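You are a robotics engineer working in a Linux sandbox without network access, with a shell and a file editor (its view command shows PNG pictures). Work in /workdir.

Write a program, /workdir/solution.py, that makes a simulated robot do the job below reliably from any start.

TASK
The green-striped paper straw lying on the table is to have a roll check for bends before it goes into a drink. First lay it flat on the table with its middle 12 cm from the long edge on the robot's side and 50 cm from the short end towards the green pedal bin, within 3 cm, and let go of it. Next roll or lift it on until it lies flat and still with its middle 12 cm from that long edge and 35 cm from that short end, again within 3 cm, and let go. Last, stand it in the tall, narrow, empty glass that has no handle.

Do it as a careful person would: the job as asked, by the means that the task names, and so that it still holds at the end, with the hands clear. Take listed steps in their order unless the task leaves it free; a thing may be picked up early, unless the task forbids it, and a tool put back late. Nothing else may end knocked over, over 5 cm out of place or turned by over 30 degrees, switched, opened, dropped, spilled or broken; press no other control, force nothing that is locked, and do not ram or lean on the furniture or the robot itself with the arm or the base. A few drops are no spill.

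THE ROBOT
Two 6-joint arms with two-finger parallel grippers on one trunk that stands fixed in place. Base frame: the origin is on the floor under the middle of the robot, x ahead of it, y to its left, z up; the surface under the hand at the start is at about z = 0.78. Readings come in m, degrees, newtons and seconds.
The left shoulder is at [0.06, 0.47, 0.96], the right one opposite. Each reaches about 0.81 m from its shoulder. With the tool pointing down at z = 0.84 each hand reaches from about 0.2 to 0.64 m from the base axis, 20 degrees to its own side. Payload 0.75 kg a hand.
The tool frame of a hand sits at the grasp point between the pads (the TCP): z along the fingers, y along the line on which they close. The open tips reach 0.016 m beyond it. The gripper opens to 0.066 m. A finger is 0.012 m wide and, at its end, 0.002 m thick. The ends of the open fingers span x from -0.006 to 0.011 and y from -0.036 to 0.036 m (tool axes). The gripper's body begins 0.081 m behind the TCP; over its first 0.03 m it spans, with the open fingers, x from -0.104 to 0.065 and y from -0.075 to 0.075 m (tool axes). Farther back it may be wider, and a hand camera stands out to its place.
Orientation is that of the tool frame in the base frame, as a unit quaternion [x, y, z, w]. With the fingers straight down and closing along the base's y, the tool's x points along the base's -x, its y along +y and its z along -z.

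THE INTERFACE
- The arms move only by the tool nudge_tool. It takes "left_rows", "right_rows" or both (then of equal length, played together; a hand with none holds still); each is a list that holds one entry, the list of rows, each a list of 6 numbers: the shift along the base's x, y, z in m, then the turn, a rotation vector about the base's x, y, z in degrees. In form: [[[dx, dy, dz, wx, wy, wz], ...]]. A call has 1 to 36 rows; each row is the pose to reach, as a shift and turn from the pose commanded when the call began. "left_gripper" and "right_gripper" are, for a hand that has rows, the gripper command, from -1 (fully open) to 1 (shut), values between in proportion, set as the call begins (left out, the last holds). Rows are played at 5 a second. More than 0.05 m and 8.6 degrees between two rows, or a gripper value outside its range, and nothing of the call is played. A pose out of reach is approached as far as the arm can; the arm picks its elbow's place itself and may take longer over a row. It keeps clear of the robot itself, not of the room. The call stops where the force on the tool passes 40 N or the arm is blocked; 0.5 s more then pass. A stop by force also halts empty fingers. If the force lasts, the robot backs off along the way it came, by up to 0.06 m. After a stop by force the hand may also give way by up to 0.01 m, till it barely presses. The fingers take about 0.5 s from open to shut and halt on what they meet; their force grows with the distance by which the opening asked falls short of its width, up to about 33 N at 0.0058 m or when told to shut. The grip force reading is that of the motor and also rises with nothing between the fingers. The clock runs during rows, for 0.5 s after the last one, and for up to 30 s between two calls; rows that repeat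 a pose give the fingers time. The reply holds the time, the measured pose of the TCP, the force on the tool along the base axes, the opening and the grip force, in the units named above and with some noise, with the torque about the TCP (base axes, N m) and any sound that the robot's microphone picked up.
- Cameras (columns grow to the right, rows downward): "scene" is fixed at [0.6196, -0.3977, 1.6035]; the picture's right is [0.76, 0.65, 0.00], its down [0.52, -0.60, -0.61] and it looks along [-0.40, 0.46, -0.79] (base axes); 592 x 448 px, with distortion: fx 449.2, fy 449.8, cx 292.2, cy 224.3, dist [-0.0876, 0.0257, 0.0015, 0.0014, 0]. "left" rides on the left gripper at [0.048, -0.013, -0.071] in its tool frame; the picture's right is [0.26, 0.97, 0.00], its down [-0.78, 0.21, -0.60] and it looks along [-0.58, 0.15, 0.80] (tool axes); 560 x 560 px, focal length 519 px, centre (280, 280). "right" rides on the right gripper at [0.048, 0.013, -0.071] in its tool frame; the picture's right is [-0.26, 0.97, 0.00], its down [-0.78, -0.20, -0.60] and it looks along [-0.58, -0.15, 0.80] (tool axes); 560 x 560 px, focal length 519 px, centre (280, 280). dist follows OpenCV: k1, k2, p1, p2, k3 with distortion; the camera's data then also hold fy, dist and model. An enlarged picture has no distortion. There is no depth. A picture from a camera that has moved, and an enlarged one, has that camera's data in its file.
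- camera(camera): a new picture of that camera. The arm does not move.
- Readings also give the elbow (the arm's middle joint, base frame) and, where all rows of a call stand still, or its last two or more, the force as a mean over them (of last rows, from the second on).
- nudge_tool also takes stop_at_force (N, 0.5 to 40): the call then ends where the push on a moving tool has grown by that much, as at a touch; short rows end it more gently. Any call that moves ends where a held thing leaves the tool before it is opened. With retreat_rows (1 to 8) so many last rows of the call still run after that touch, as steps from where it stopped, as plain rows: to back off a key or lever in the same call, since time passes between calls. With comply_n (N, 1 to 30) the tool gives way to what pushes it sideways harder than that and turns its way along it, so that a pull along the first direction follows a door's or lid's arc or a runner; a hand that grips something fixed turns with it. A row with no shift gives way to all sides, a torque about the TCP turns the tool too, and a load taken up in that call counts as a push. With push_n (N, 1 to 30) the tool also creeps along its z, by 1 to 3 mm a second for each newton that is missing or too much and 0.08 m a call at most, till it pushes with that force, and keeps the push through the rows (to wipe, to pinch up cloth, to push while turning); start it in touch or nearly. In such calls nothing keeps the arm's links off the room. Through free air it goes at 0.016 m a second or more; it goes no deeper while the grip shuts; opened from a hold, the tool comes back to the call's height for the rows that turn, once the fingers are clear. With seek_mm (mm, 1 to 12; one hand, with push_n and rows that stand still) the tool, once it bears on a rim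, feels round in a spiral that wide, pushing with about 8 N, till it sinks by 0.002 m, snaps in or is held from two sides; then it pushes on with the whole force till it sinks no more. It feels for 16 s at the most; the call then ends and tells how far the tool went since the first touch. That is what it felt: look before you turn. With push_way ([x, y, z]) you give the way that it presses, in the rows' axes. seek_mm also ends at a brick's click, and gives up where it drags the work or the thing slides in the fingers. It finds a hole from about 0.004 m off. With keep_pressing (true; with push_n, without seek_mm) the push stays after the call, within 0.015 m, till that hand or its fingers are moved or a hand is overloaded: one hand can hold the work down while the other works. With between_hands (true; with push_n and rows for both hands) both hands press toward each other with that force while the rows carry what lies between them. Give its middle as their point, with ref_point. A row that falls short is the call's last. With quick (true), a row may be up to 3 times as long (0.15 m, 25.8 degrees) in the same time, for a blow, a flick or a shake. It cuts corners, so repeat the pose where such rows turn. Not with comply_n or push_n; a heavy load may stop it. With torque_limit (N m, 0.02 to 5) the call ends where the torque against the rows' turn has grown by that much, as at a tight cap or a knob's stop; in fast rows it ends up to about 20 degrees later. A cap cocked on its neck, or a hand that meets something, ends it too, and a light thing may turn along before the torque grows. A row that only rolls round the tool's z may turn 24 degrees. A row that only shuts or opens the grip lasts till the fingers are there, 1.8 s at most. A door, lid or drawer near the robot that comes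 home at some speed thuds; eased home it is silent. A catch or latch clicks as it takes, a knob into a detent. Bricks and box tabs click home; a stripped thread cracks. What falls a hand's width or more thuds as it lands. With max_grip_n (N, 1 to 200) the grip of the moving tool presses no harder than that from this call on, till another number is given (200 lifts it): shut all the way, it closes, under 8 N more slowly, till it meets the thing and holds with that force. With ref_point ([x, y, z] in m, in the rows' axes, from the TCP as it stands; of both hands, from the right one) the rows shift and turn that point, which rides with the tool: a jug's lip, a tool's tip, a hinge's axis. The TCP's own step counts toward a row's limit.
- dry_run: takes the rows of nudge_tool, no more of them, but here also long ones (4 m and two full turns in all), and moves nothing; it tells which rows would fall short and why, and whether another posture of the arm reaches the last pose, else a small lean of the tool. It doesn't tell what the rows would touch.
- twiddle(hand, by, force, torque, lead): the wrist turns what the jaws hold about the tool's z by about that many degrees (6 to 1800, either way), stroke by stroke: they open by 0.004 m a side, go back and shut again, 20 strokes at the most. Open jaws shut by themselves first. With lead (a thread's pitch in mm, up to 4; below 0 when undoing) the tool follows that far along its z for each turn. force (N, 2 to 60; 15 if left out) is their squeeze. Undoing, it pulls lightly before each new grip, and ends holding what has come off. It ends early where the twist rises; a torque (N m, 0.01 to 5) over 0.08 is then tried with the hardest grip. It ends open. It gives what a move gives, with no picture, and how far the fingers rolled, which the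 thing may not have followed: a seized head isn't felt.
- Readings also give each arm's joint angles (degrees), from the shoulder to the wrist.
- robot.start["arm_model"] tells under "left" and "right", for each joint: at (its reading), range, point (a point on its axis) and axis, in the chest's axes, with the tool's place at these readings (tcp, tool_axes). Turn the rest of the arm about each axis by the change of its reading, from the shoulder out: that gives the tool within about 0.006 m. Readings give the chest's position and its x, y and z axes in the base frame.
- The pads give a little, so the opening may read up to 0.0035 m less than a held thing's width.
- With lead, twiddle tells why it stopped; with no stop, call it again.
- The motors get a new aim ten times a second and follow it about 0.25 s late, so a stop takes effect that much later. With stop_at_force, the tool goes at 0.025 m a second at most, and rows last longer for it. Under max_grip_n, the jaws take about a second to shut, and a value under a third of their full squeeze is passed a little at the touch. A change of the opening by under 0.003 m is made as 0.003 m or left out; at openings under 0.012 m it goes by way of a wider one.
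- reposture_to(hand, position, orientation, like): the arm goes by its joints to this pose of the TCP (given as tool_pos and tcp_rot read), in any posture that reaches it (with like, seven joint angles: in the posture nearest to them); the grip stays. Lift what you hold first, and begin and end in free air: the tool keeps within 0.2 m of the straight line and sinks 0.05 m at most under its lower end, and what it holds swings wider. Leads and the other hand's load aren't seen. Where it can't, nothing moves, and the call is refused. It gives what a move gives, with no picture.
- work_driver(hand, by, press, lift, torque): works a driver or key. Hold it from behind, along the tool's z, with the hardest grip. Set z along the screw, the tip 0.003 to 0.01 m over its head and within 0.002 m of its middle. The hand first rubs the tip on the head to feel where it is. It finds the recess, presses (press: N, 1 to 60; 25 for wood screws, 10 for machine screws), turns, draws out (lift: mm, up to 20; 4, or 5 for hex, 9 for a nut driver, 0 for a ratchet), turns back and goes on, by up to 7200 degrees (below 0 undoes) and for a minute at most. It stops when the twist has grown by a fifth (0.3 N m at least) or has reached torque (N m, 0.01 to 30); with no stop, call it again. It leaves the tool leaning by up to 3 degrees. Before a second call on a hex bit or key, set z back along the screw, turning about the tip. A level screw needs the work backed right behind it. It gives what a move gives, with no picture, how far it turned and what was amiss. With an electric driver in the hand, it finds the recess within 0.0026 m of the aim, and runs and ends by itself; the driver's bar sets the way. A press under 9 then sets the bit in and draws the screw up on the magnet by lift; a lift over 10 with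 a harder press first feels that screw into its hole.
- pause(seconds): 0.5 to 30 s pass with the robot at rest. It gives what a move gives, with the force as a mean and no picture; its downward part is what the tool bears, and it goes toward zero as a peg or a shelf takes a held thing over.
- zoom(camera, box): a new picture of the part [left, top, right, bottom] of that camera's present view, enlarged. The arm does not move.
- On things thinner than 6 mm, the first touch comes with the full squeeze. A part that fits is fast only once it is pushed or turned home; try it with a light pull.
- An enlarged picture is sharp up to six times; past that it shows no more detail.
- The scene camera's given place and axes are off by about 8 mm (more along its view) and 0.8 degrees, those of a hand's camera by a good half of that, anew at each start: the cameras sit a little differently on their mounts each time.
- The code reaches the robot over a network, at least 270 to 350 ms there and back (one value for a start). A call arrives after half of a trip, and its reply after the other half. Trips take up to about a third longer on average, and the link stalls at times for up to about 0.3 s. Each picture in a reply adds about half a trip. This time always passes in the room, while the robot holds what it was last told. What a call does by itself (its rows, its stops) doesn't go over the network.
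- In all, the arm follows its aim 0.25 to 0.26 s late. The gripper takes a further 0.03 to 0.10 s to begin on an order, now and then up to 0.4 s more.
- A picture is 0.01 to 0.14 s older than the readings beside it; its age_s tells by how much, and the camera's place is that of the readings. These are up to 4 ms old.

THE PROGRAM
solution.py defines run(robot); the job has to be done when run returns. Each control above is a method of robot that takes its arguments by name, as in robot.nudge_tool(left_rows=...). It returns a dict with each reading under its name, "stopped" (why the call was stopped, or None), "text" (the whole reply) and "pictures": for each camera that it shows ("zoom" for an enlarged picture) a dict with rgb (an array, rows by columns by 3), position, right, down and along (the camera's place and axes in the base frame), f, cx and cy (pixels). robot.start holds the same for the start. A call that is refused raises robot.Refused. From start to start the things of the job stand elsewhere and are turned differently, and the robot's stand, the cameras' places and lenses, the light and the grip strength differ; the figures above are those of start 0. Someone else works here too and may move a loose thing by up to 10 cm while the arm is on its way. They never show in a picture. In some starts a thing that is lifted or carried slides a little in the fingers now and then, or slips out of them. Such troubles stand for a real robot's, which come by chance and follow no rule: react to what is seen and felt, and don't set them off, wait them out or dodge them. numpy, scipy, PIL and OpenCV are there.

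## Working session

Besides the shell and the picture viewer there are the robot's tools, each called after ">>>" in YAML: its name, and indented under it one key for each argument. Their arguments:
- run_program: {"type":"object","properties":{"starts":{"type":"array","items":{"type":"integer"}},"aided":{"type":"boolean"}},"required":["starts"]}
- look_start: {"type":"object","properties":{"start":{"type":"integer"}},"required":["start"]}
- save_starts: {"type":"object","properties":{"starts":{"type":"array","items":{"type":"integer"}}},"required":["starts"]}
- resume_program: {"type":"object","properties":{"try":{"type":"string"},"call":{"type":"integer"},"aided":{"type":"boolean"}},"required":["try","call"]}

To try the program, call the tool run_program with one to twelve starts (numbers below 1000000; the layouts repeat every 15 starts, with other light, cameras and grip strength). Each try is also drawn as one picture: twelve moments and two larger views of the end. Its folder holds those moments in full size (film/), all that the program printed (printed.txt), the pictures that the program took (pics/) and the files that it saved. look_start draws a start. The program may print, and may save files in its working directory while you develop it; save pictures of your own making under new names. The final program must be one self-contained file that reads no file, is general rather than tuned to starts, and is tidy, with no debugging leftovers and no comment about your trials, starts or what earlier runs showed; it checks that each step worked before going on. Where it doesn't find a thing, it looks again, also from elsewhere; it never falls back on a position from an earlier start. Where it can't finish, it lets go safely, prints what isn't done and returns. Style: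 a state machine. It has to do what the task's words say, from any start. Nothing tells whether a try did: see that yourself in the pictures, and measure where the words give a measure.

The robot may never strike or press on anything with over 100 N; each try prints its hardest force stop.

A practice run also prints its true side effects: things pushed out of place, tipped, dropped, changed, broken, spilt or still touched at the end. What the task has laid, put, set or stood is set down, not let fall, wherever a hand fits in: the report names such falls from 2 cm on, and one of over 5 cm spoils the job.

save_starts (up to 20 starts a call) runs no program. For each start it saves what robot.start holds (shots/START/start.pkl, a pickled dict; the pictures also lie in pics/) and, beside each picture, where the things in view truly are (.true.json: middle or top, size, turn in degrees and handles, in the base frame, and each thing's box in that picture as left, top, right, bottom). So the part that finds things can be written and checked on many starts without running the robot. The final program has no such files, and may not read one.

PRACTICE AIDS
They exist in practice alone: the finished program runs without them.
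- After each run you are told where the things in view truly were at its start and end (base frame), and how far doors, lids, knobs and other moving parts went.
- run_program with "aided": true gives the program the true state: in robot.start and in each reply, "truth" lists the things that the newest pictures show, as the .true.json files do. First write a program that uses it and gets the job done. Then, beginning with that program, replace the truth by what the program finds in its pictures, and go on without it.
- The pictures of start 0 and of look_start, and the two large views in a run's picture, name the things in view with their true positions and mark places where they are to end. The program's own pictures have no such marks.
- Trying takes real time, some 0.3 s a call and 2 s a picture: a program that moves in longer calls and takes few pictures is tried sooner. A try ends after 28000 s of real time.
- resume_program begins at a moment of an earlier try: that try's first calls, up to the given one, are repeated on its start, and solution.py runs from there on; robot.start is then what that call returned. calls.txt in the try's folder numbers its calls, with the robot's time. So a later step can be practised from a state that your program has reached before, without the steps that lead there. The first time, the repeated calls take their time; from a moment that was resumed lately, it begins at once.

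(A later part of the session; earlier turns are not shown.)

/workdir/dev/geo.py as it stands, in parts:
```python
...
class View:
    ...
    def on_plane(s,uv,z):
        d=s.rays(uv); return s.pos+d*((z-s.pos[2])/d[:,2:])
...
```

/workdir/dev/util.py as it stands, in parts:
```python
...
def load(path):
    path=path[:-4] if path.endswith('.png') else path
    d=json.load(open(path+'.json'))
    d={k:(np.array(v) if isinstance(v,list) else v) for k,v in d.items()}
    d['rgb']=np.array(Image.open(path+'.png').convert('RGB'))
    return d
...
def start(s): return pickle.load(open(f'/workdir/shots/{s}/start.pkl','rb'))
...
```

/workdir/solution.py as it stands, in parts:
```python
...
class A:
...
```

View /tmp/m0.png

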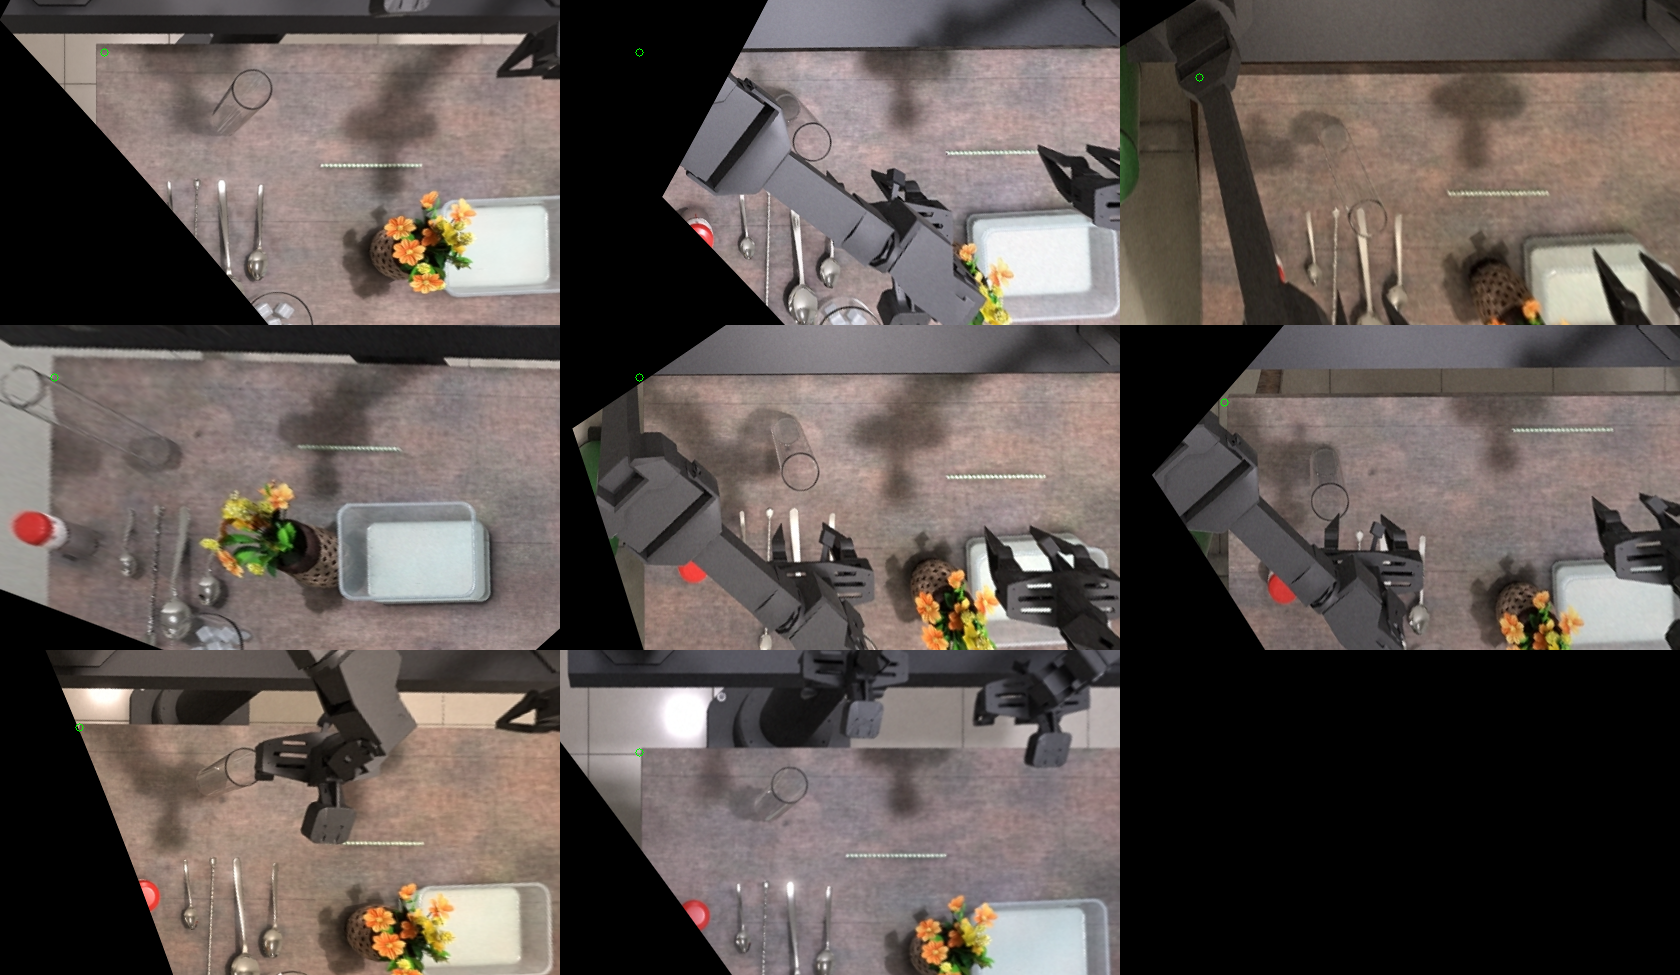

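```bash
cd /workdir; cat > dev/t2.py <<'EOF'
import sys,time; sys.path.insert(0,'/workdir/dev')
from util import *; from geo import *
from scipy.optimize import least_squares
import copy
BOX=(0.15,0.75,-0.6,0.55); RES=0.0015
def grain(v):
    px=np.linalg.norm(v.on_plane([[v.rgb.shape[1]/2,v.rgb.shape[0]/3]],.78)[0]-v.pos)/v.K[0,0]
    g=cv2.GaussianBlur(np.log(v.rgb.mean(2).astype(np.float32)+8),(0,0),max(0.3,0.5*RES/px))
    t,ok=v.top(*BOX,RES,img=g)
    b=cv2.GaussianBlur(t,(0,0),S1)-cv2.GaussianBlur(t,(0,0),S2)
    b=b/np.sqrt(cv2.GaussianBlur(b*b,(0,0),5)+0.004**2)
    ok&=t>np.log(55)
    return (b*ok).astype(np.float32),ok
S1,S2=1.0,3.5
def match(a,b,reach,H=22):
    (A,oa),(B,ob)=a,b; out=[]
    Bp=np.pad(B,reach)
    for i in range(H,A.shape[0]-H,H):
        for j in range(H,A.shape[1]-H,H):
            if oa[i-H:i+H,j-H:j+H].mean()<0.95 or ob[i-H:i+H,j-H:j+H].mean()<0.7: continue
            c=cv2.matchTemplate(Bp[i-H:i+H+2*reach,j-H:j+H+2*reach],A[i-H:i+H,j-H:j+H],cv2.TM_CCORR_NORMED)
            _,m,_,(x,y)=cv2.minMaxLoc(c)
            if not(0<x<2*reach and 0<y<2*reach): continue
            d=c.copy(); d[max(0,y-4):y+5,max(0,x-4):x+5]=0
            if m<0.3 or d.max()>0.85*m: continue
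            sx=.5*(c[y,x-1]-c[y,x+1])/(c[y,x-1]-2*m+c[y,x+1]); sy=.5*(c[y-1,x]-c[y+1,x])/(c[y-1,x]-2*m+c[y+1,x])
            out.append([i,j,i+y+sy-reach,j+x+sx-reach,m])
    return np.array(out).reshape(-1,5)
def world(ij): return np.c_[BOX[0]+ij[:,0]*RES,BOX[2]+ij[:,1]*RES,np.full(len(ij),.78)]
def calib(vs):
    base=[(v.pos.copy(),v.R.copy()) for v in vs]
    sig=np.array([[.006]*3+[np.radians(.6)]*3]+[[.004]*3+[np.radians(2.5)]*3]*(len(vs)-1))
    x=np.zeros(sig.size); info=[]
    for reach in (45,10):
        G=[grain(v) for v in vs]; L=[]
        for a in range(len(vs)):
            for b in range(a):
                m=match(G[a],G[b],reach)
                if len(m)<5: continue
                _,inl=cv2.estimateAffine2D(m[:,:2].astype(np.float32),m[:,2:4].astype(np.float32),ransacReprojThreshold=4 if reach>20 else 2)
                info.append((a,b,len(m),int(inl.sum())))
                m=m[inl.ravel()>0]
                if len(m)<5: continue
                L.append((a,b,(world(m[:,:2])-vs[a].pos)@vs[a].R,(world(m[:,2:4])-vs[b].pos)@vs[b].R))
        def cams(x):
            e=x.reshape(-1,6)*sig
            return [(p+k[:3],Rot.from_rotvec(k[3:]).as_matrix()@R) for (p,R),k in zip(base,e)]
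        def res(x):
            C=cams(x); r=[x]
            for a,b,da,db in L:
                P=[]
                for k,d in((a,da),(b,db)):
                    w=d@C[k][1].T; P.append(C[k][0][:2]+w[:,:2]*((.78-C[k][0][2])/w[:,2:]))
                e=(P[0]-P[1]).ravel()/0.001
                r.append(e/(1+e*e)**.25)
            return np.concatenate(r)
        x=least_squares(res,x).x
        for v,(p,R) in zip(vs,cams(x)): v.pos,v.R=p,R
    return info,np.round(np.degrees((x.reshape(-1,6)*sig)[:,3:]),1)
if __name__=='__main__':
  for s in range(35):
    d=start(s); vs=[View(d['pictures'][c]) for c in('scene','left','right')]
    t=[t for t in json.load(open(f'shots/{s}/pics/000_scene.true.json'))['things'] if t['name']=='paper straw'][0]
    b=np.array(t['box']); uv=[(b[:2]+b[2:])/2-0.5]
    e0=vs[0].on_plane(uv,.783)[0]-t['centre']
    t0=time.time(); info,rot=calib(vs)
    e1=vs[0].on_plane(uv,.783)[0]-t['centre']
    print(s,np.round(e0[:2]*1e3),np.round(e1[:2]*1e3),[i[2:] for i in info],rot[1],rot[2],'%.1f'%(time.time()-t0))
EOF
python3 dev/t2.py
```

```text
0 [ -9. -14.] [ 10. -14.] [(32, 31), (55, 43), (30, 29), (65, 60)] [-2.   0.5 -2. ] [ 0.2 -3.   2.8] 0.3
1 [ 6. -5.] [-1. -3.] [(99, 95), (102, 96), (19, 19), (95, 91), (110, 108), (18, 18)] [-2.8  2.2  2.5] [-1.4  1.3  1.3] 0.3
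2 [-11.  10.] [ 6. -3.] [(48, 48), (38, 34), (45, 44), (64, 54), (9, 9)] [-2.9  0.9  1.1] [ 2.9 -1.6  2.5] 0.3
3 [  8. -10.] [ 0. -5.] [(22, 21), (45, 40), (22, 19), (53, 51)] [ 0.9  1.7 -0.2] [-0.6  2.   4.3] 0.3
4 [ -9. -10.] [ 3. -3.] [(55, 53), (56, 53), (58, 55), (56, 54)] [-3.4  0.8 -0.6] [-0.3  0.4 -2.9] 0.3
5 [-10.   1.] [ 1. -6.] [(39, 38), (79, 66), (43, 38), (89, 82)] [-1.8  0.5  2.3] [ 2.2  3.7 -2.6] 0.3
6 [12. -2.] [-4.  1.] [(71, 62), (35, 33), (81, 79), (37, 35)] [ 0.8 -2.   2.2] [-1.  -0.5  0. ] 0.3
7 [-0.  8.] [0. 0.] [(39, 38), (71, 66), (41, 39), (86, 84)] [ 0.6 -0.2  0.8] [1.5 2.1 2.9] 0.3
8 [-3. -8.] [ -5. -15.] [(61, 57), (23, 15), (57, 53), (31, 20)] [-2.1  0.4 -0.7] [-0.5 -0.2  1.1] 0.3
9 [ 10. -12.] [-4. -2.] [(56, 54), (37, 36), (55, 51), (45, 41)] [-0.3  1.  -0.8] [-0.3  0.4  1.5] 0.3
10 [  6. -14.] [-5. -4.] [(49, 47), (58, 49), (45, 42), (68, 66)] [-0.8  2.2  5.2] [-2.2  1.1  2.3] 0.3
11 [-2.  2.] [-6.  2.] [(67, 64), (29, 27), (63, 63), (40, 40)] [-0.7  1.1  3.6] [ 1.8  2.9 -0.6] 0.3
12 [-15.  -1.] [-11.  -7.] [(43, 38), (31, 31), (41, 34), (41, 38)] [1.1 0.8 4.1] [ 1.   0.3 -1.9] 0.3
13 [11. 18.] [ 7. -1.] [(33, 30), (63, 57), (36, 33), (67, 64)] [ 0.3 -1.6 -3.8] [-1.2 -2.   0.5] 0.3
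14 [-4. -3.] [-1. -7.] [(58, 55), (29, 29), (59, 53), (41, 38)] [ 0.6  1.3 -1.5] [ 1.4 -1.6 -0.9] 0.3
15 [ 1. -9.] [-2. -8.] [(56, 54), (33, 26), (57, 53), (43, 40)] [-1.7  1.2 -1.1] [ 0.7 -3.   3.7] 0.3
16 [-3.  2.] [2. 1.] [(43, 42), (44, 42), (53, 51), (53, 49)] [-3.4  1.5  4.1] [-1.8  0.7  1.5] 0.3
17 [-25.   4.] [-2.  9.] [(26, 24), (38, 31), (26, 21), (42, 38)] [-3.   0.6  1. ] [ 2.8 -1.5  2.8] 0.3
18 [ -1. -12.] [-1. -2.] [(86, 84), (42, 39), (86, 84), (55, 51), (5, 5)] [0.6 1.4 0.3] [-0.8  1.2  4.3] 0.3
19 [-13.   2.] [-2. -7.] [(80, 77), (50, 46), (10, 10), (78, 76), (57, 52), (10, 10)] [-3.5  1.9 -0.3] [ 0.2  0.4 -2.9] 0.3
20 [ -4. -15.] [-1. -4.] [(36, 36), (29, 29), (48, 43), (33, 33)] [-1.7  0.8  1.8] [ 2.9  2.5 -4.3] 0.2
21 [-5. -0.] [-6. -2.] [(55, 55), (59, 56), (59, 57), (73, 69)] [ 1.  -1.7  1.9] [-2.1 -1.8 -0.6] 0.3
22 [ -9. -14.] [ 2. -5.] [(46, 46), (44, 42), (48, 44), (58, 56)] [ 0.4 -0.8 -0.1] [1.9 1.4 1.9] 0.3
23 [-5.  1.] [ 5. -4.] [(46, 46), (40, 38), (49, 47), (37, 35)] [-2.2  0.2 -0.9] [-0.9 -1.  -0.2] 0.2
24 [ 6. -7.] [ 5. -6.] [(41, 39), (33, 33), (47, 41), (38, 37)] [ 0.3  0.6 -1.1] [0.2 1.1 0.9] 0.2
25 [10. -9.] [-0. -5.] [(74, 70), (56, 49), (84, 81), (63, 57)] [-0.6  1.9  4.7] [-1.4  1.   2.6] 0.3
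26 [-10.   1.] [-6. -4.] [(69, 68), (21, 14), (75, 71), (19, 16)] [-0.4  0.7  3.6] [ 0.9  3.6 -0.8] 0.3
27 [ -3. -32.] [-6. -7.] [(44, 43), (22, 20), (44, 41), (27, 24)] [1.7 1.1 3.2] [ 1.  -0.1 -1.2] 0.3
28 [ 2. -0.] [ 2. -8.] [(60, 56), (55, 55), (63, 62), (62, 58)] [-0.2 -2.1 -3.4] [-1.7 -2.4 -1.1] 0.3
29 [  2. -13.] [ -3. -10.] [(55, 49), (30, 28), (51, 50), (40, 39)] [ 1.2 -0.1 -1.8] [ 2.4 -1.6 -2. ] 0.3
30 [ 0. 10.] [ 5. -6.] [(49, 48), (18, 17), (53, 47), (24, 24)] [-1.   1.2 -1.2] [-0.1 -2.6  3.7] 0.2
31 [-4. -1.] [ 1. -2.] [(79, 78), (49, 45), (85, 81), (49, 49)] [-3.2  1.5  3. ] [-1.8  0.8  0.9] 0.3
32 [12. 12.] [ 7. -3.] [(74, 73), (7, 7), (77, 73), (9, 9)] [-2.8  1.6  0.4] [ 2.  -1.3  2.5] 0.2
33 [15.  5.] [ 2. -0.] [(54, 52), (85, 81), (58, 53), (95, 87)] [0.8 2.  0.4] [-0.9  1.6  4.2] 0.3
34 [11.  8.] [ 0. -3.] [(74, 72), (19, 19), (75, 71), (25, 24)] [-3.4  1.9 -0.7] [-0.4 -0.1 -3. ] 0.3
```

```bash
cd /workdir; cat > dev/p_arm.py <<'EOF'
# ---------------------------------------------------------------- arms
# A pose is [x, y, z, heading, tilt]. The fingers always close along a level line; heading is the
# way that the hand camera faces and tilt leans the fingers from straight down towards it (degrees).

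def axes_of(pose):
    """The tool's x, y and z axes, as the columns of a matrix, for any array of poses."""
    pose = np.asarray(pose, float)
    ahead, side = level(pose[..., 3]), level(pose[..., 3] + 90)
    tilt = np.radians(pose[..., 4:5])
    x = -np.cos(tilt) * ahead - np.sin(tilt) * UP
    z = np.sin(tilt) * ahead - np.cos(tilt) * UP
    return np.stack([x, side, z], axis=-1)


def line(start, end, count):
    return np.linspace(np.asarray(start, float), np.asarray(end, float), count, axis=-2)


class Arm:
    """One arm: what it can reach, and moves that are reckoned from where it really is."""

    def __init__(self, robot, side):
        self.robot, self.side, self.reading = robot, side, robot.start
        model = robot.start["arm_model"][side]
        chain = np.array([model["point"][k] for k in (1, 3, 5)] + [model["tcp"]])
        self.shoulder = chain[0] + robot.start["chest position"]
        self.upper, self.fore, self.hand = np.linalg.norm(np.diff(chain, axis=0), axis=1)
        self.rest = np.array([*(self.shoulder + [0.24, 0.0, 0.12]), 0.0, 0.0])

    @property
    def position(self):
        return np.array(self.reading[self.side + "_tool_pos"], float)

    @property
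    def axes(self):
        return Rotation.from_quat(self.reading[self.side + "_tcp_rot"]).as_matrix()

    @property
    def pose(self):
        _, y, z = self.axes.T
        heading = np.degrees(np.arctan2(-y[0], y[1]))
        return np.array([*self.position, heading, np.degrees(np.arctan2(z @ level(heading), -z[2]))])

    @property
    def opening(self):
        return self.reading[self.side + "_gripper_width"]

    def posture(self, poses):
        """Elbow, wrist, the wrist's three angles and the shoulder-to-wrist distance."""
        axes = axes_of(poses)
        wrist = poses[..., :3] - self.hand * axes[..., 2]
        out = wrist - self.shoulder
        span = np.linalg.norm(out, axis=-1)
        turn = np.degrees(np.arctan2(out[..., 1], out[..., 0]))
        cosine = (self.upper ** 2 + span ** 2 - self.fore ** 2) / (2 * self.upper * span)
        rise = (np.arcsin(out[..., 2] / span) + np.arccos(np.clip(cosine, -1, 1)))[..., None]
        elbow = self.shoulder + self.upper * (np.cos(rise) * level(turn) + np.sin(rise) * UP)
        forearm = unit(wrist - elbow)
        hinge = unit(np.cross(forearm, axes[..., 2]))
        angles = np.stack([angle_about(forearm, level(turn + 90), hinge),
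                           angle_about(hinge, forearm, axes[..., 2]),
                           angle_about(axes[..., 2], hinge, axes[..., 1])], axis=-1)
        return elbow, wrist, angles, span

    def strain(self, poses):
        """0 where the arm is at ease, 1 and more where it is at a limit or its wrist is straight."""
        _, _, angles, span = self.posture(np.asarray(poses, float))
        roll, bend, spin = np.moveaxis(np.abs(angles), -1, 0)
        full = self.upper + self.fore
        return np.max([ramp(span, full - 0.09, full - 0.015), ramp(span, 0.27, 0.19), ramp(roll, 110, 160),
                       ramp(bend, 35, 14), ramp(bend, 100, 120), ramp(spin, 135, 167)], axis=0)

    def way(self, start, end, count=25):
        """The straight way between two poses, turning the way round that the wrist allows."""
        short = wrap(end[3] - start[3])
        ways = [line(start, [*end[:3], start[3] + turn, end[4]], count)
                for turn in (short, short - np.copysign(360, short))]
        for way in ways:
            jump = np.abs(np.diff(self.posture(way)[2], axis=0)).max()
            if jump < 60 and self.strain(way[1:]).max() < max(1.15, self.strain(way[0]) + 0.05):
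                return way
        return None

    def call(self, rows, grip=None, **options):
        if grip is not None:
            options[self.side + "_gripper"] = float(1 - 2 * grip / FULL_OPENING)
        self.reading = self.robot.nudge_tool(**{self.side + "_rows": [np.asarray(rows, float).tolist()]}, **options)
        if self.reading["stopped"]:
            raise Hindered(self.reading["stopped"])

    def move(self, goal, step=0.035, turn=7.0, grip=None):
        """Go straight to a pose, by rows of at most `step` metres and `turn` degrees."""
        start = self.pose
        way = self.way(start, np.asarray(goal, float))
        if way is None:
            raise Hindered(f"the {self.side} arm has no straight way to {np.round(goal, 3)}")
        change = way[-1] - start
        count = int(max(np.linalg.norm(change[:3]) / step, np.hypot(*change[3:]) / turn)) + 1
        if count > MAX_ROWS:
            self.move(start + change / 2, step, turn, grip)
            return self.move(goal, step, turn)
        poses = line(start, way[-1], count + 1)[1:]
        askew = Rotation.from_matrix(self.axes @ axes_of(start).T).as_rotvec()
        fading = Rotation.from_rotvec(np.linspace(1, 0, count + 1)[1:, None] * askew)
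        turns = (fading * Rotation.from_matrix(axes_of(poses) @ self.axes.T)).as_rotvec(degrees=True)
        self.call(np.hstack([poses[:, :3] - start[:3], turns]), grip)
EOF
cat > dev/p_head.py <<'EOF'
import numpy as np
import cv2
from scipy.spatial.transform import Rotation
UP = np.array([0.0, 0.0, 1.0]); FULL_OPENING=0.066; MAX_ROWS=36
class Hindered(Exception): pass
def level(degrees):
    a = np.radians(degrees)
    return np.stack([np.cos(a), np.sin(a), np.zeros_like(a)], axis=-1)
def unit(v):
    return v / np.maximum(np.linalg.norm(v, axis=-1, keepdims=True), 1e-9)
def wrap(degrees):
    return (degrees + 180) % 360 - 180
def ramp(value, zero, one):
    return np.maximum((value - zero) / (one - zero), 0)
def angle_about(axis, a, b):
    return np.degrees(np.arctan2((np.cross(a, b) * axis).sum(-1), (a * b).sum(-1)))
EOF
cat dev/p_head.py dev/p_arm.py > solution.py; cat >> solution.py <<'EOF'
from scipy.spatial.transform import Rotation as Rot
def proj(p,P):
    P=np.atleast_2d(P)-p['position']; z=P@p['along']; x=P@p['right']/z; y=P@p['down']/z
    k1,k2,p1,p2,k3=p['dist']; r=x*x+y*y; k=1+k1*r+k2*r*r+k3*r**3
    return np.c_[p['f']*x*k+p['cx'],p['fy']*y*k+p['cy']]
def zoom(robot,c,half):
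    p=robot.start['pictures']['scene']; u,v=proj(p,c)[0]
    h=half*p['f']/np.linalg.norm(c-p['position']); w=h*592/448
    u=np.clip(u,w,592-w); v=np.clip(v,h,448-h)
    return robot.zoom(camera='scene',box=[int(u-w),int(v-h),int(u+w),int(v+h)])
def run(robot):
    L,R=Arm(robot,'left'),Arm(robot,'right')
    def go(a,p):
        a.move(p); print(a.side,p,np.round(a.pose-p,3),np.round(a.posture(a.pose)[2]),a.reading[a.side+'_joint angles'])
    def up(a):
        p=a.pose; p[2]=max(p[2],1.08); go(a,p)
    up(L); go(L,L.rest); up(R)
    for p in [[0.33,-0.18,1.10,90,-20],[0.30,-0.42,1.10,90,-22],[0.42,-0.40,1.10,-80,-15]]:
        go(R,np.array(p)); robot.camera(camera='right')
    go(R,R.rest)
    for p in [[0.35,0.08,1.10,-90,-5],[0.36,0.22,1.10,-70,-20]]:
        go(L,np.array(p)); robot.camera(camera='left')
    go(L,L.rest)
    robot.camera(camera='scene')
    zoom(robot,np.array([0.42,0.15,0.78]),0.18)
    zoom(robot,np.array([0.40,-0.18,0.86]),0.18)
EOF
python3 - <<'EOF'
import sys; sys.path.insert(0,'dev')
from util import *; import solution as S
class R: start=start(0)
for s in('left','right'):
    a=S.Arm(R,s); print(a.shoulder,a.upper,a.fore,a.hand,a.pose,a.posture(a.pose),a.strain(a.rest))
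L,Rr=S.Arm(R,'left'),S.Arm(R,'right')
for p in [[0.33,-0.18,1.10,90,-20],[0.30,-0.42,1.10,90,-22],[0.42,-0.40,1.10,-80,-15]]: print(Rr.posture(np.array(p))[2:],Rr.strain(p))
for p in [[0.35,0.08,1.10,-90,-5],[0.36,0.22,1.10,-70,-20]]: print(L.posture(np.array(p))[2:],L.strain(p))
EOF
```

```text
[0.0601 0.4701 0.9602] 0.3058099736764646 0.30003609782824464 0.19981914322706923 [ 0.3654      0.2027      1.0183     -0.11688229 -0.57343826] (array([0.14204393, 0.39879458, 1.24606792]), array([0.36739983, 0.20269592, 1.21810914]), array([ -0.37692599,  85.08661848, -40.87833074]), np.float64(0.482136131421549)) 0.0
[ 0.0601 -0.4699  0.9602] 0.305817756188224 0.30000268332133295 0.19971326946399928 [ 0.2697     -0.1062      1.0612      0.00137511 -0.34379015] (array([ 0.12079043, -0.36518802,  1.24104974]), array([ 0.27089833, -0.10619997,  1.26090967]), array([ 0.29815176, 93.9680612 , 59.92248956]), np.float64(0.5168558343834176)) 0.0
(array([-13.4646473 , 117.87961886, -41.68810079]), np.float64(0.5553319030499144)) 0.8939809429482963
(array([-20.00012617, 103.6395945 , -65.62697425]), np.float64(0.42274302705239053)) 0.18197972482888006
(array([15.047489 , 98.359685 , 84.9400686]), np.float64(0.49711663083586016)) 0.0
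(array([  3.4837717 , 123.75548857,  37.26173667]), np.float64(0.604099384557887)) 1.1877744283809384
(array([  9.94382845, 120.43855699,  29.51058058]), np.float64(0.5573194503013635)) 1.0219278496517752
```

```bash
cd /workdir; sed -i 's/\[0.33,-0.18,1.10,90,-20\]/[0.33,-0.22,1.08,90,-15]/; s/\[\[0.35,0.08,1.10,-90,-5\],\[0.36,0.22,1.10,-70,-20\]\]/[[0.33,0.13,1.06,-90,0],[0.38,0.27,1.06,-70,-15]]/' solution.py
```

```text
(no output)
```

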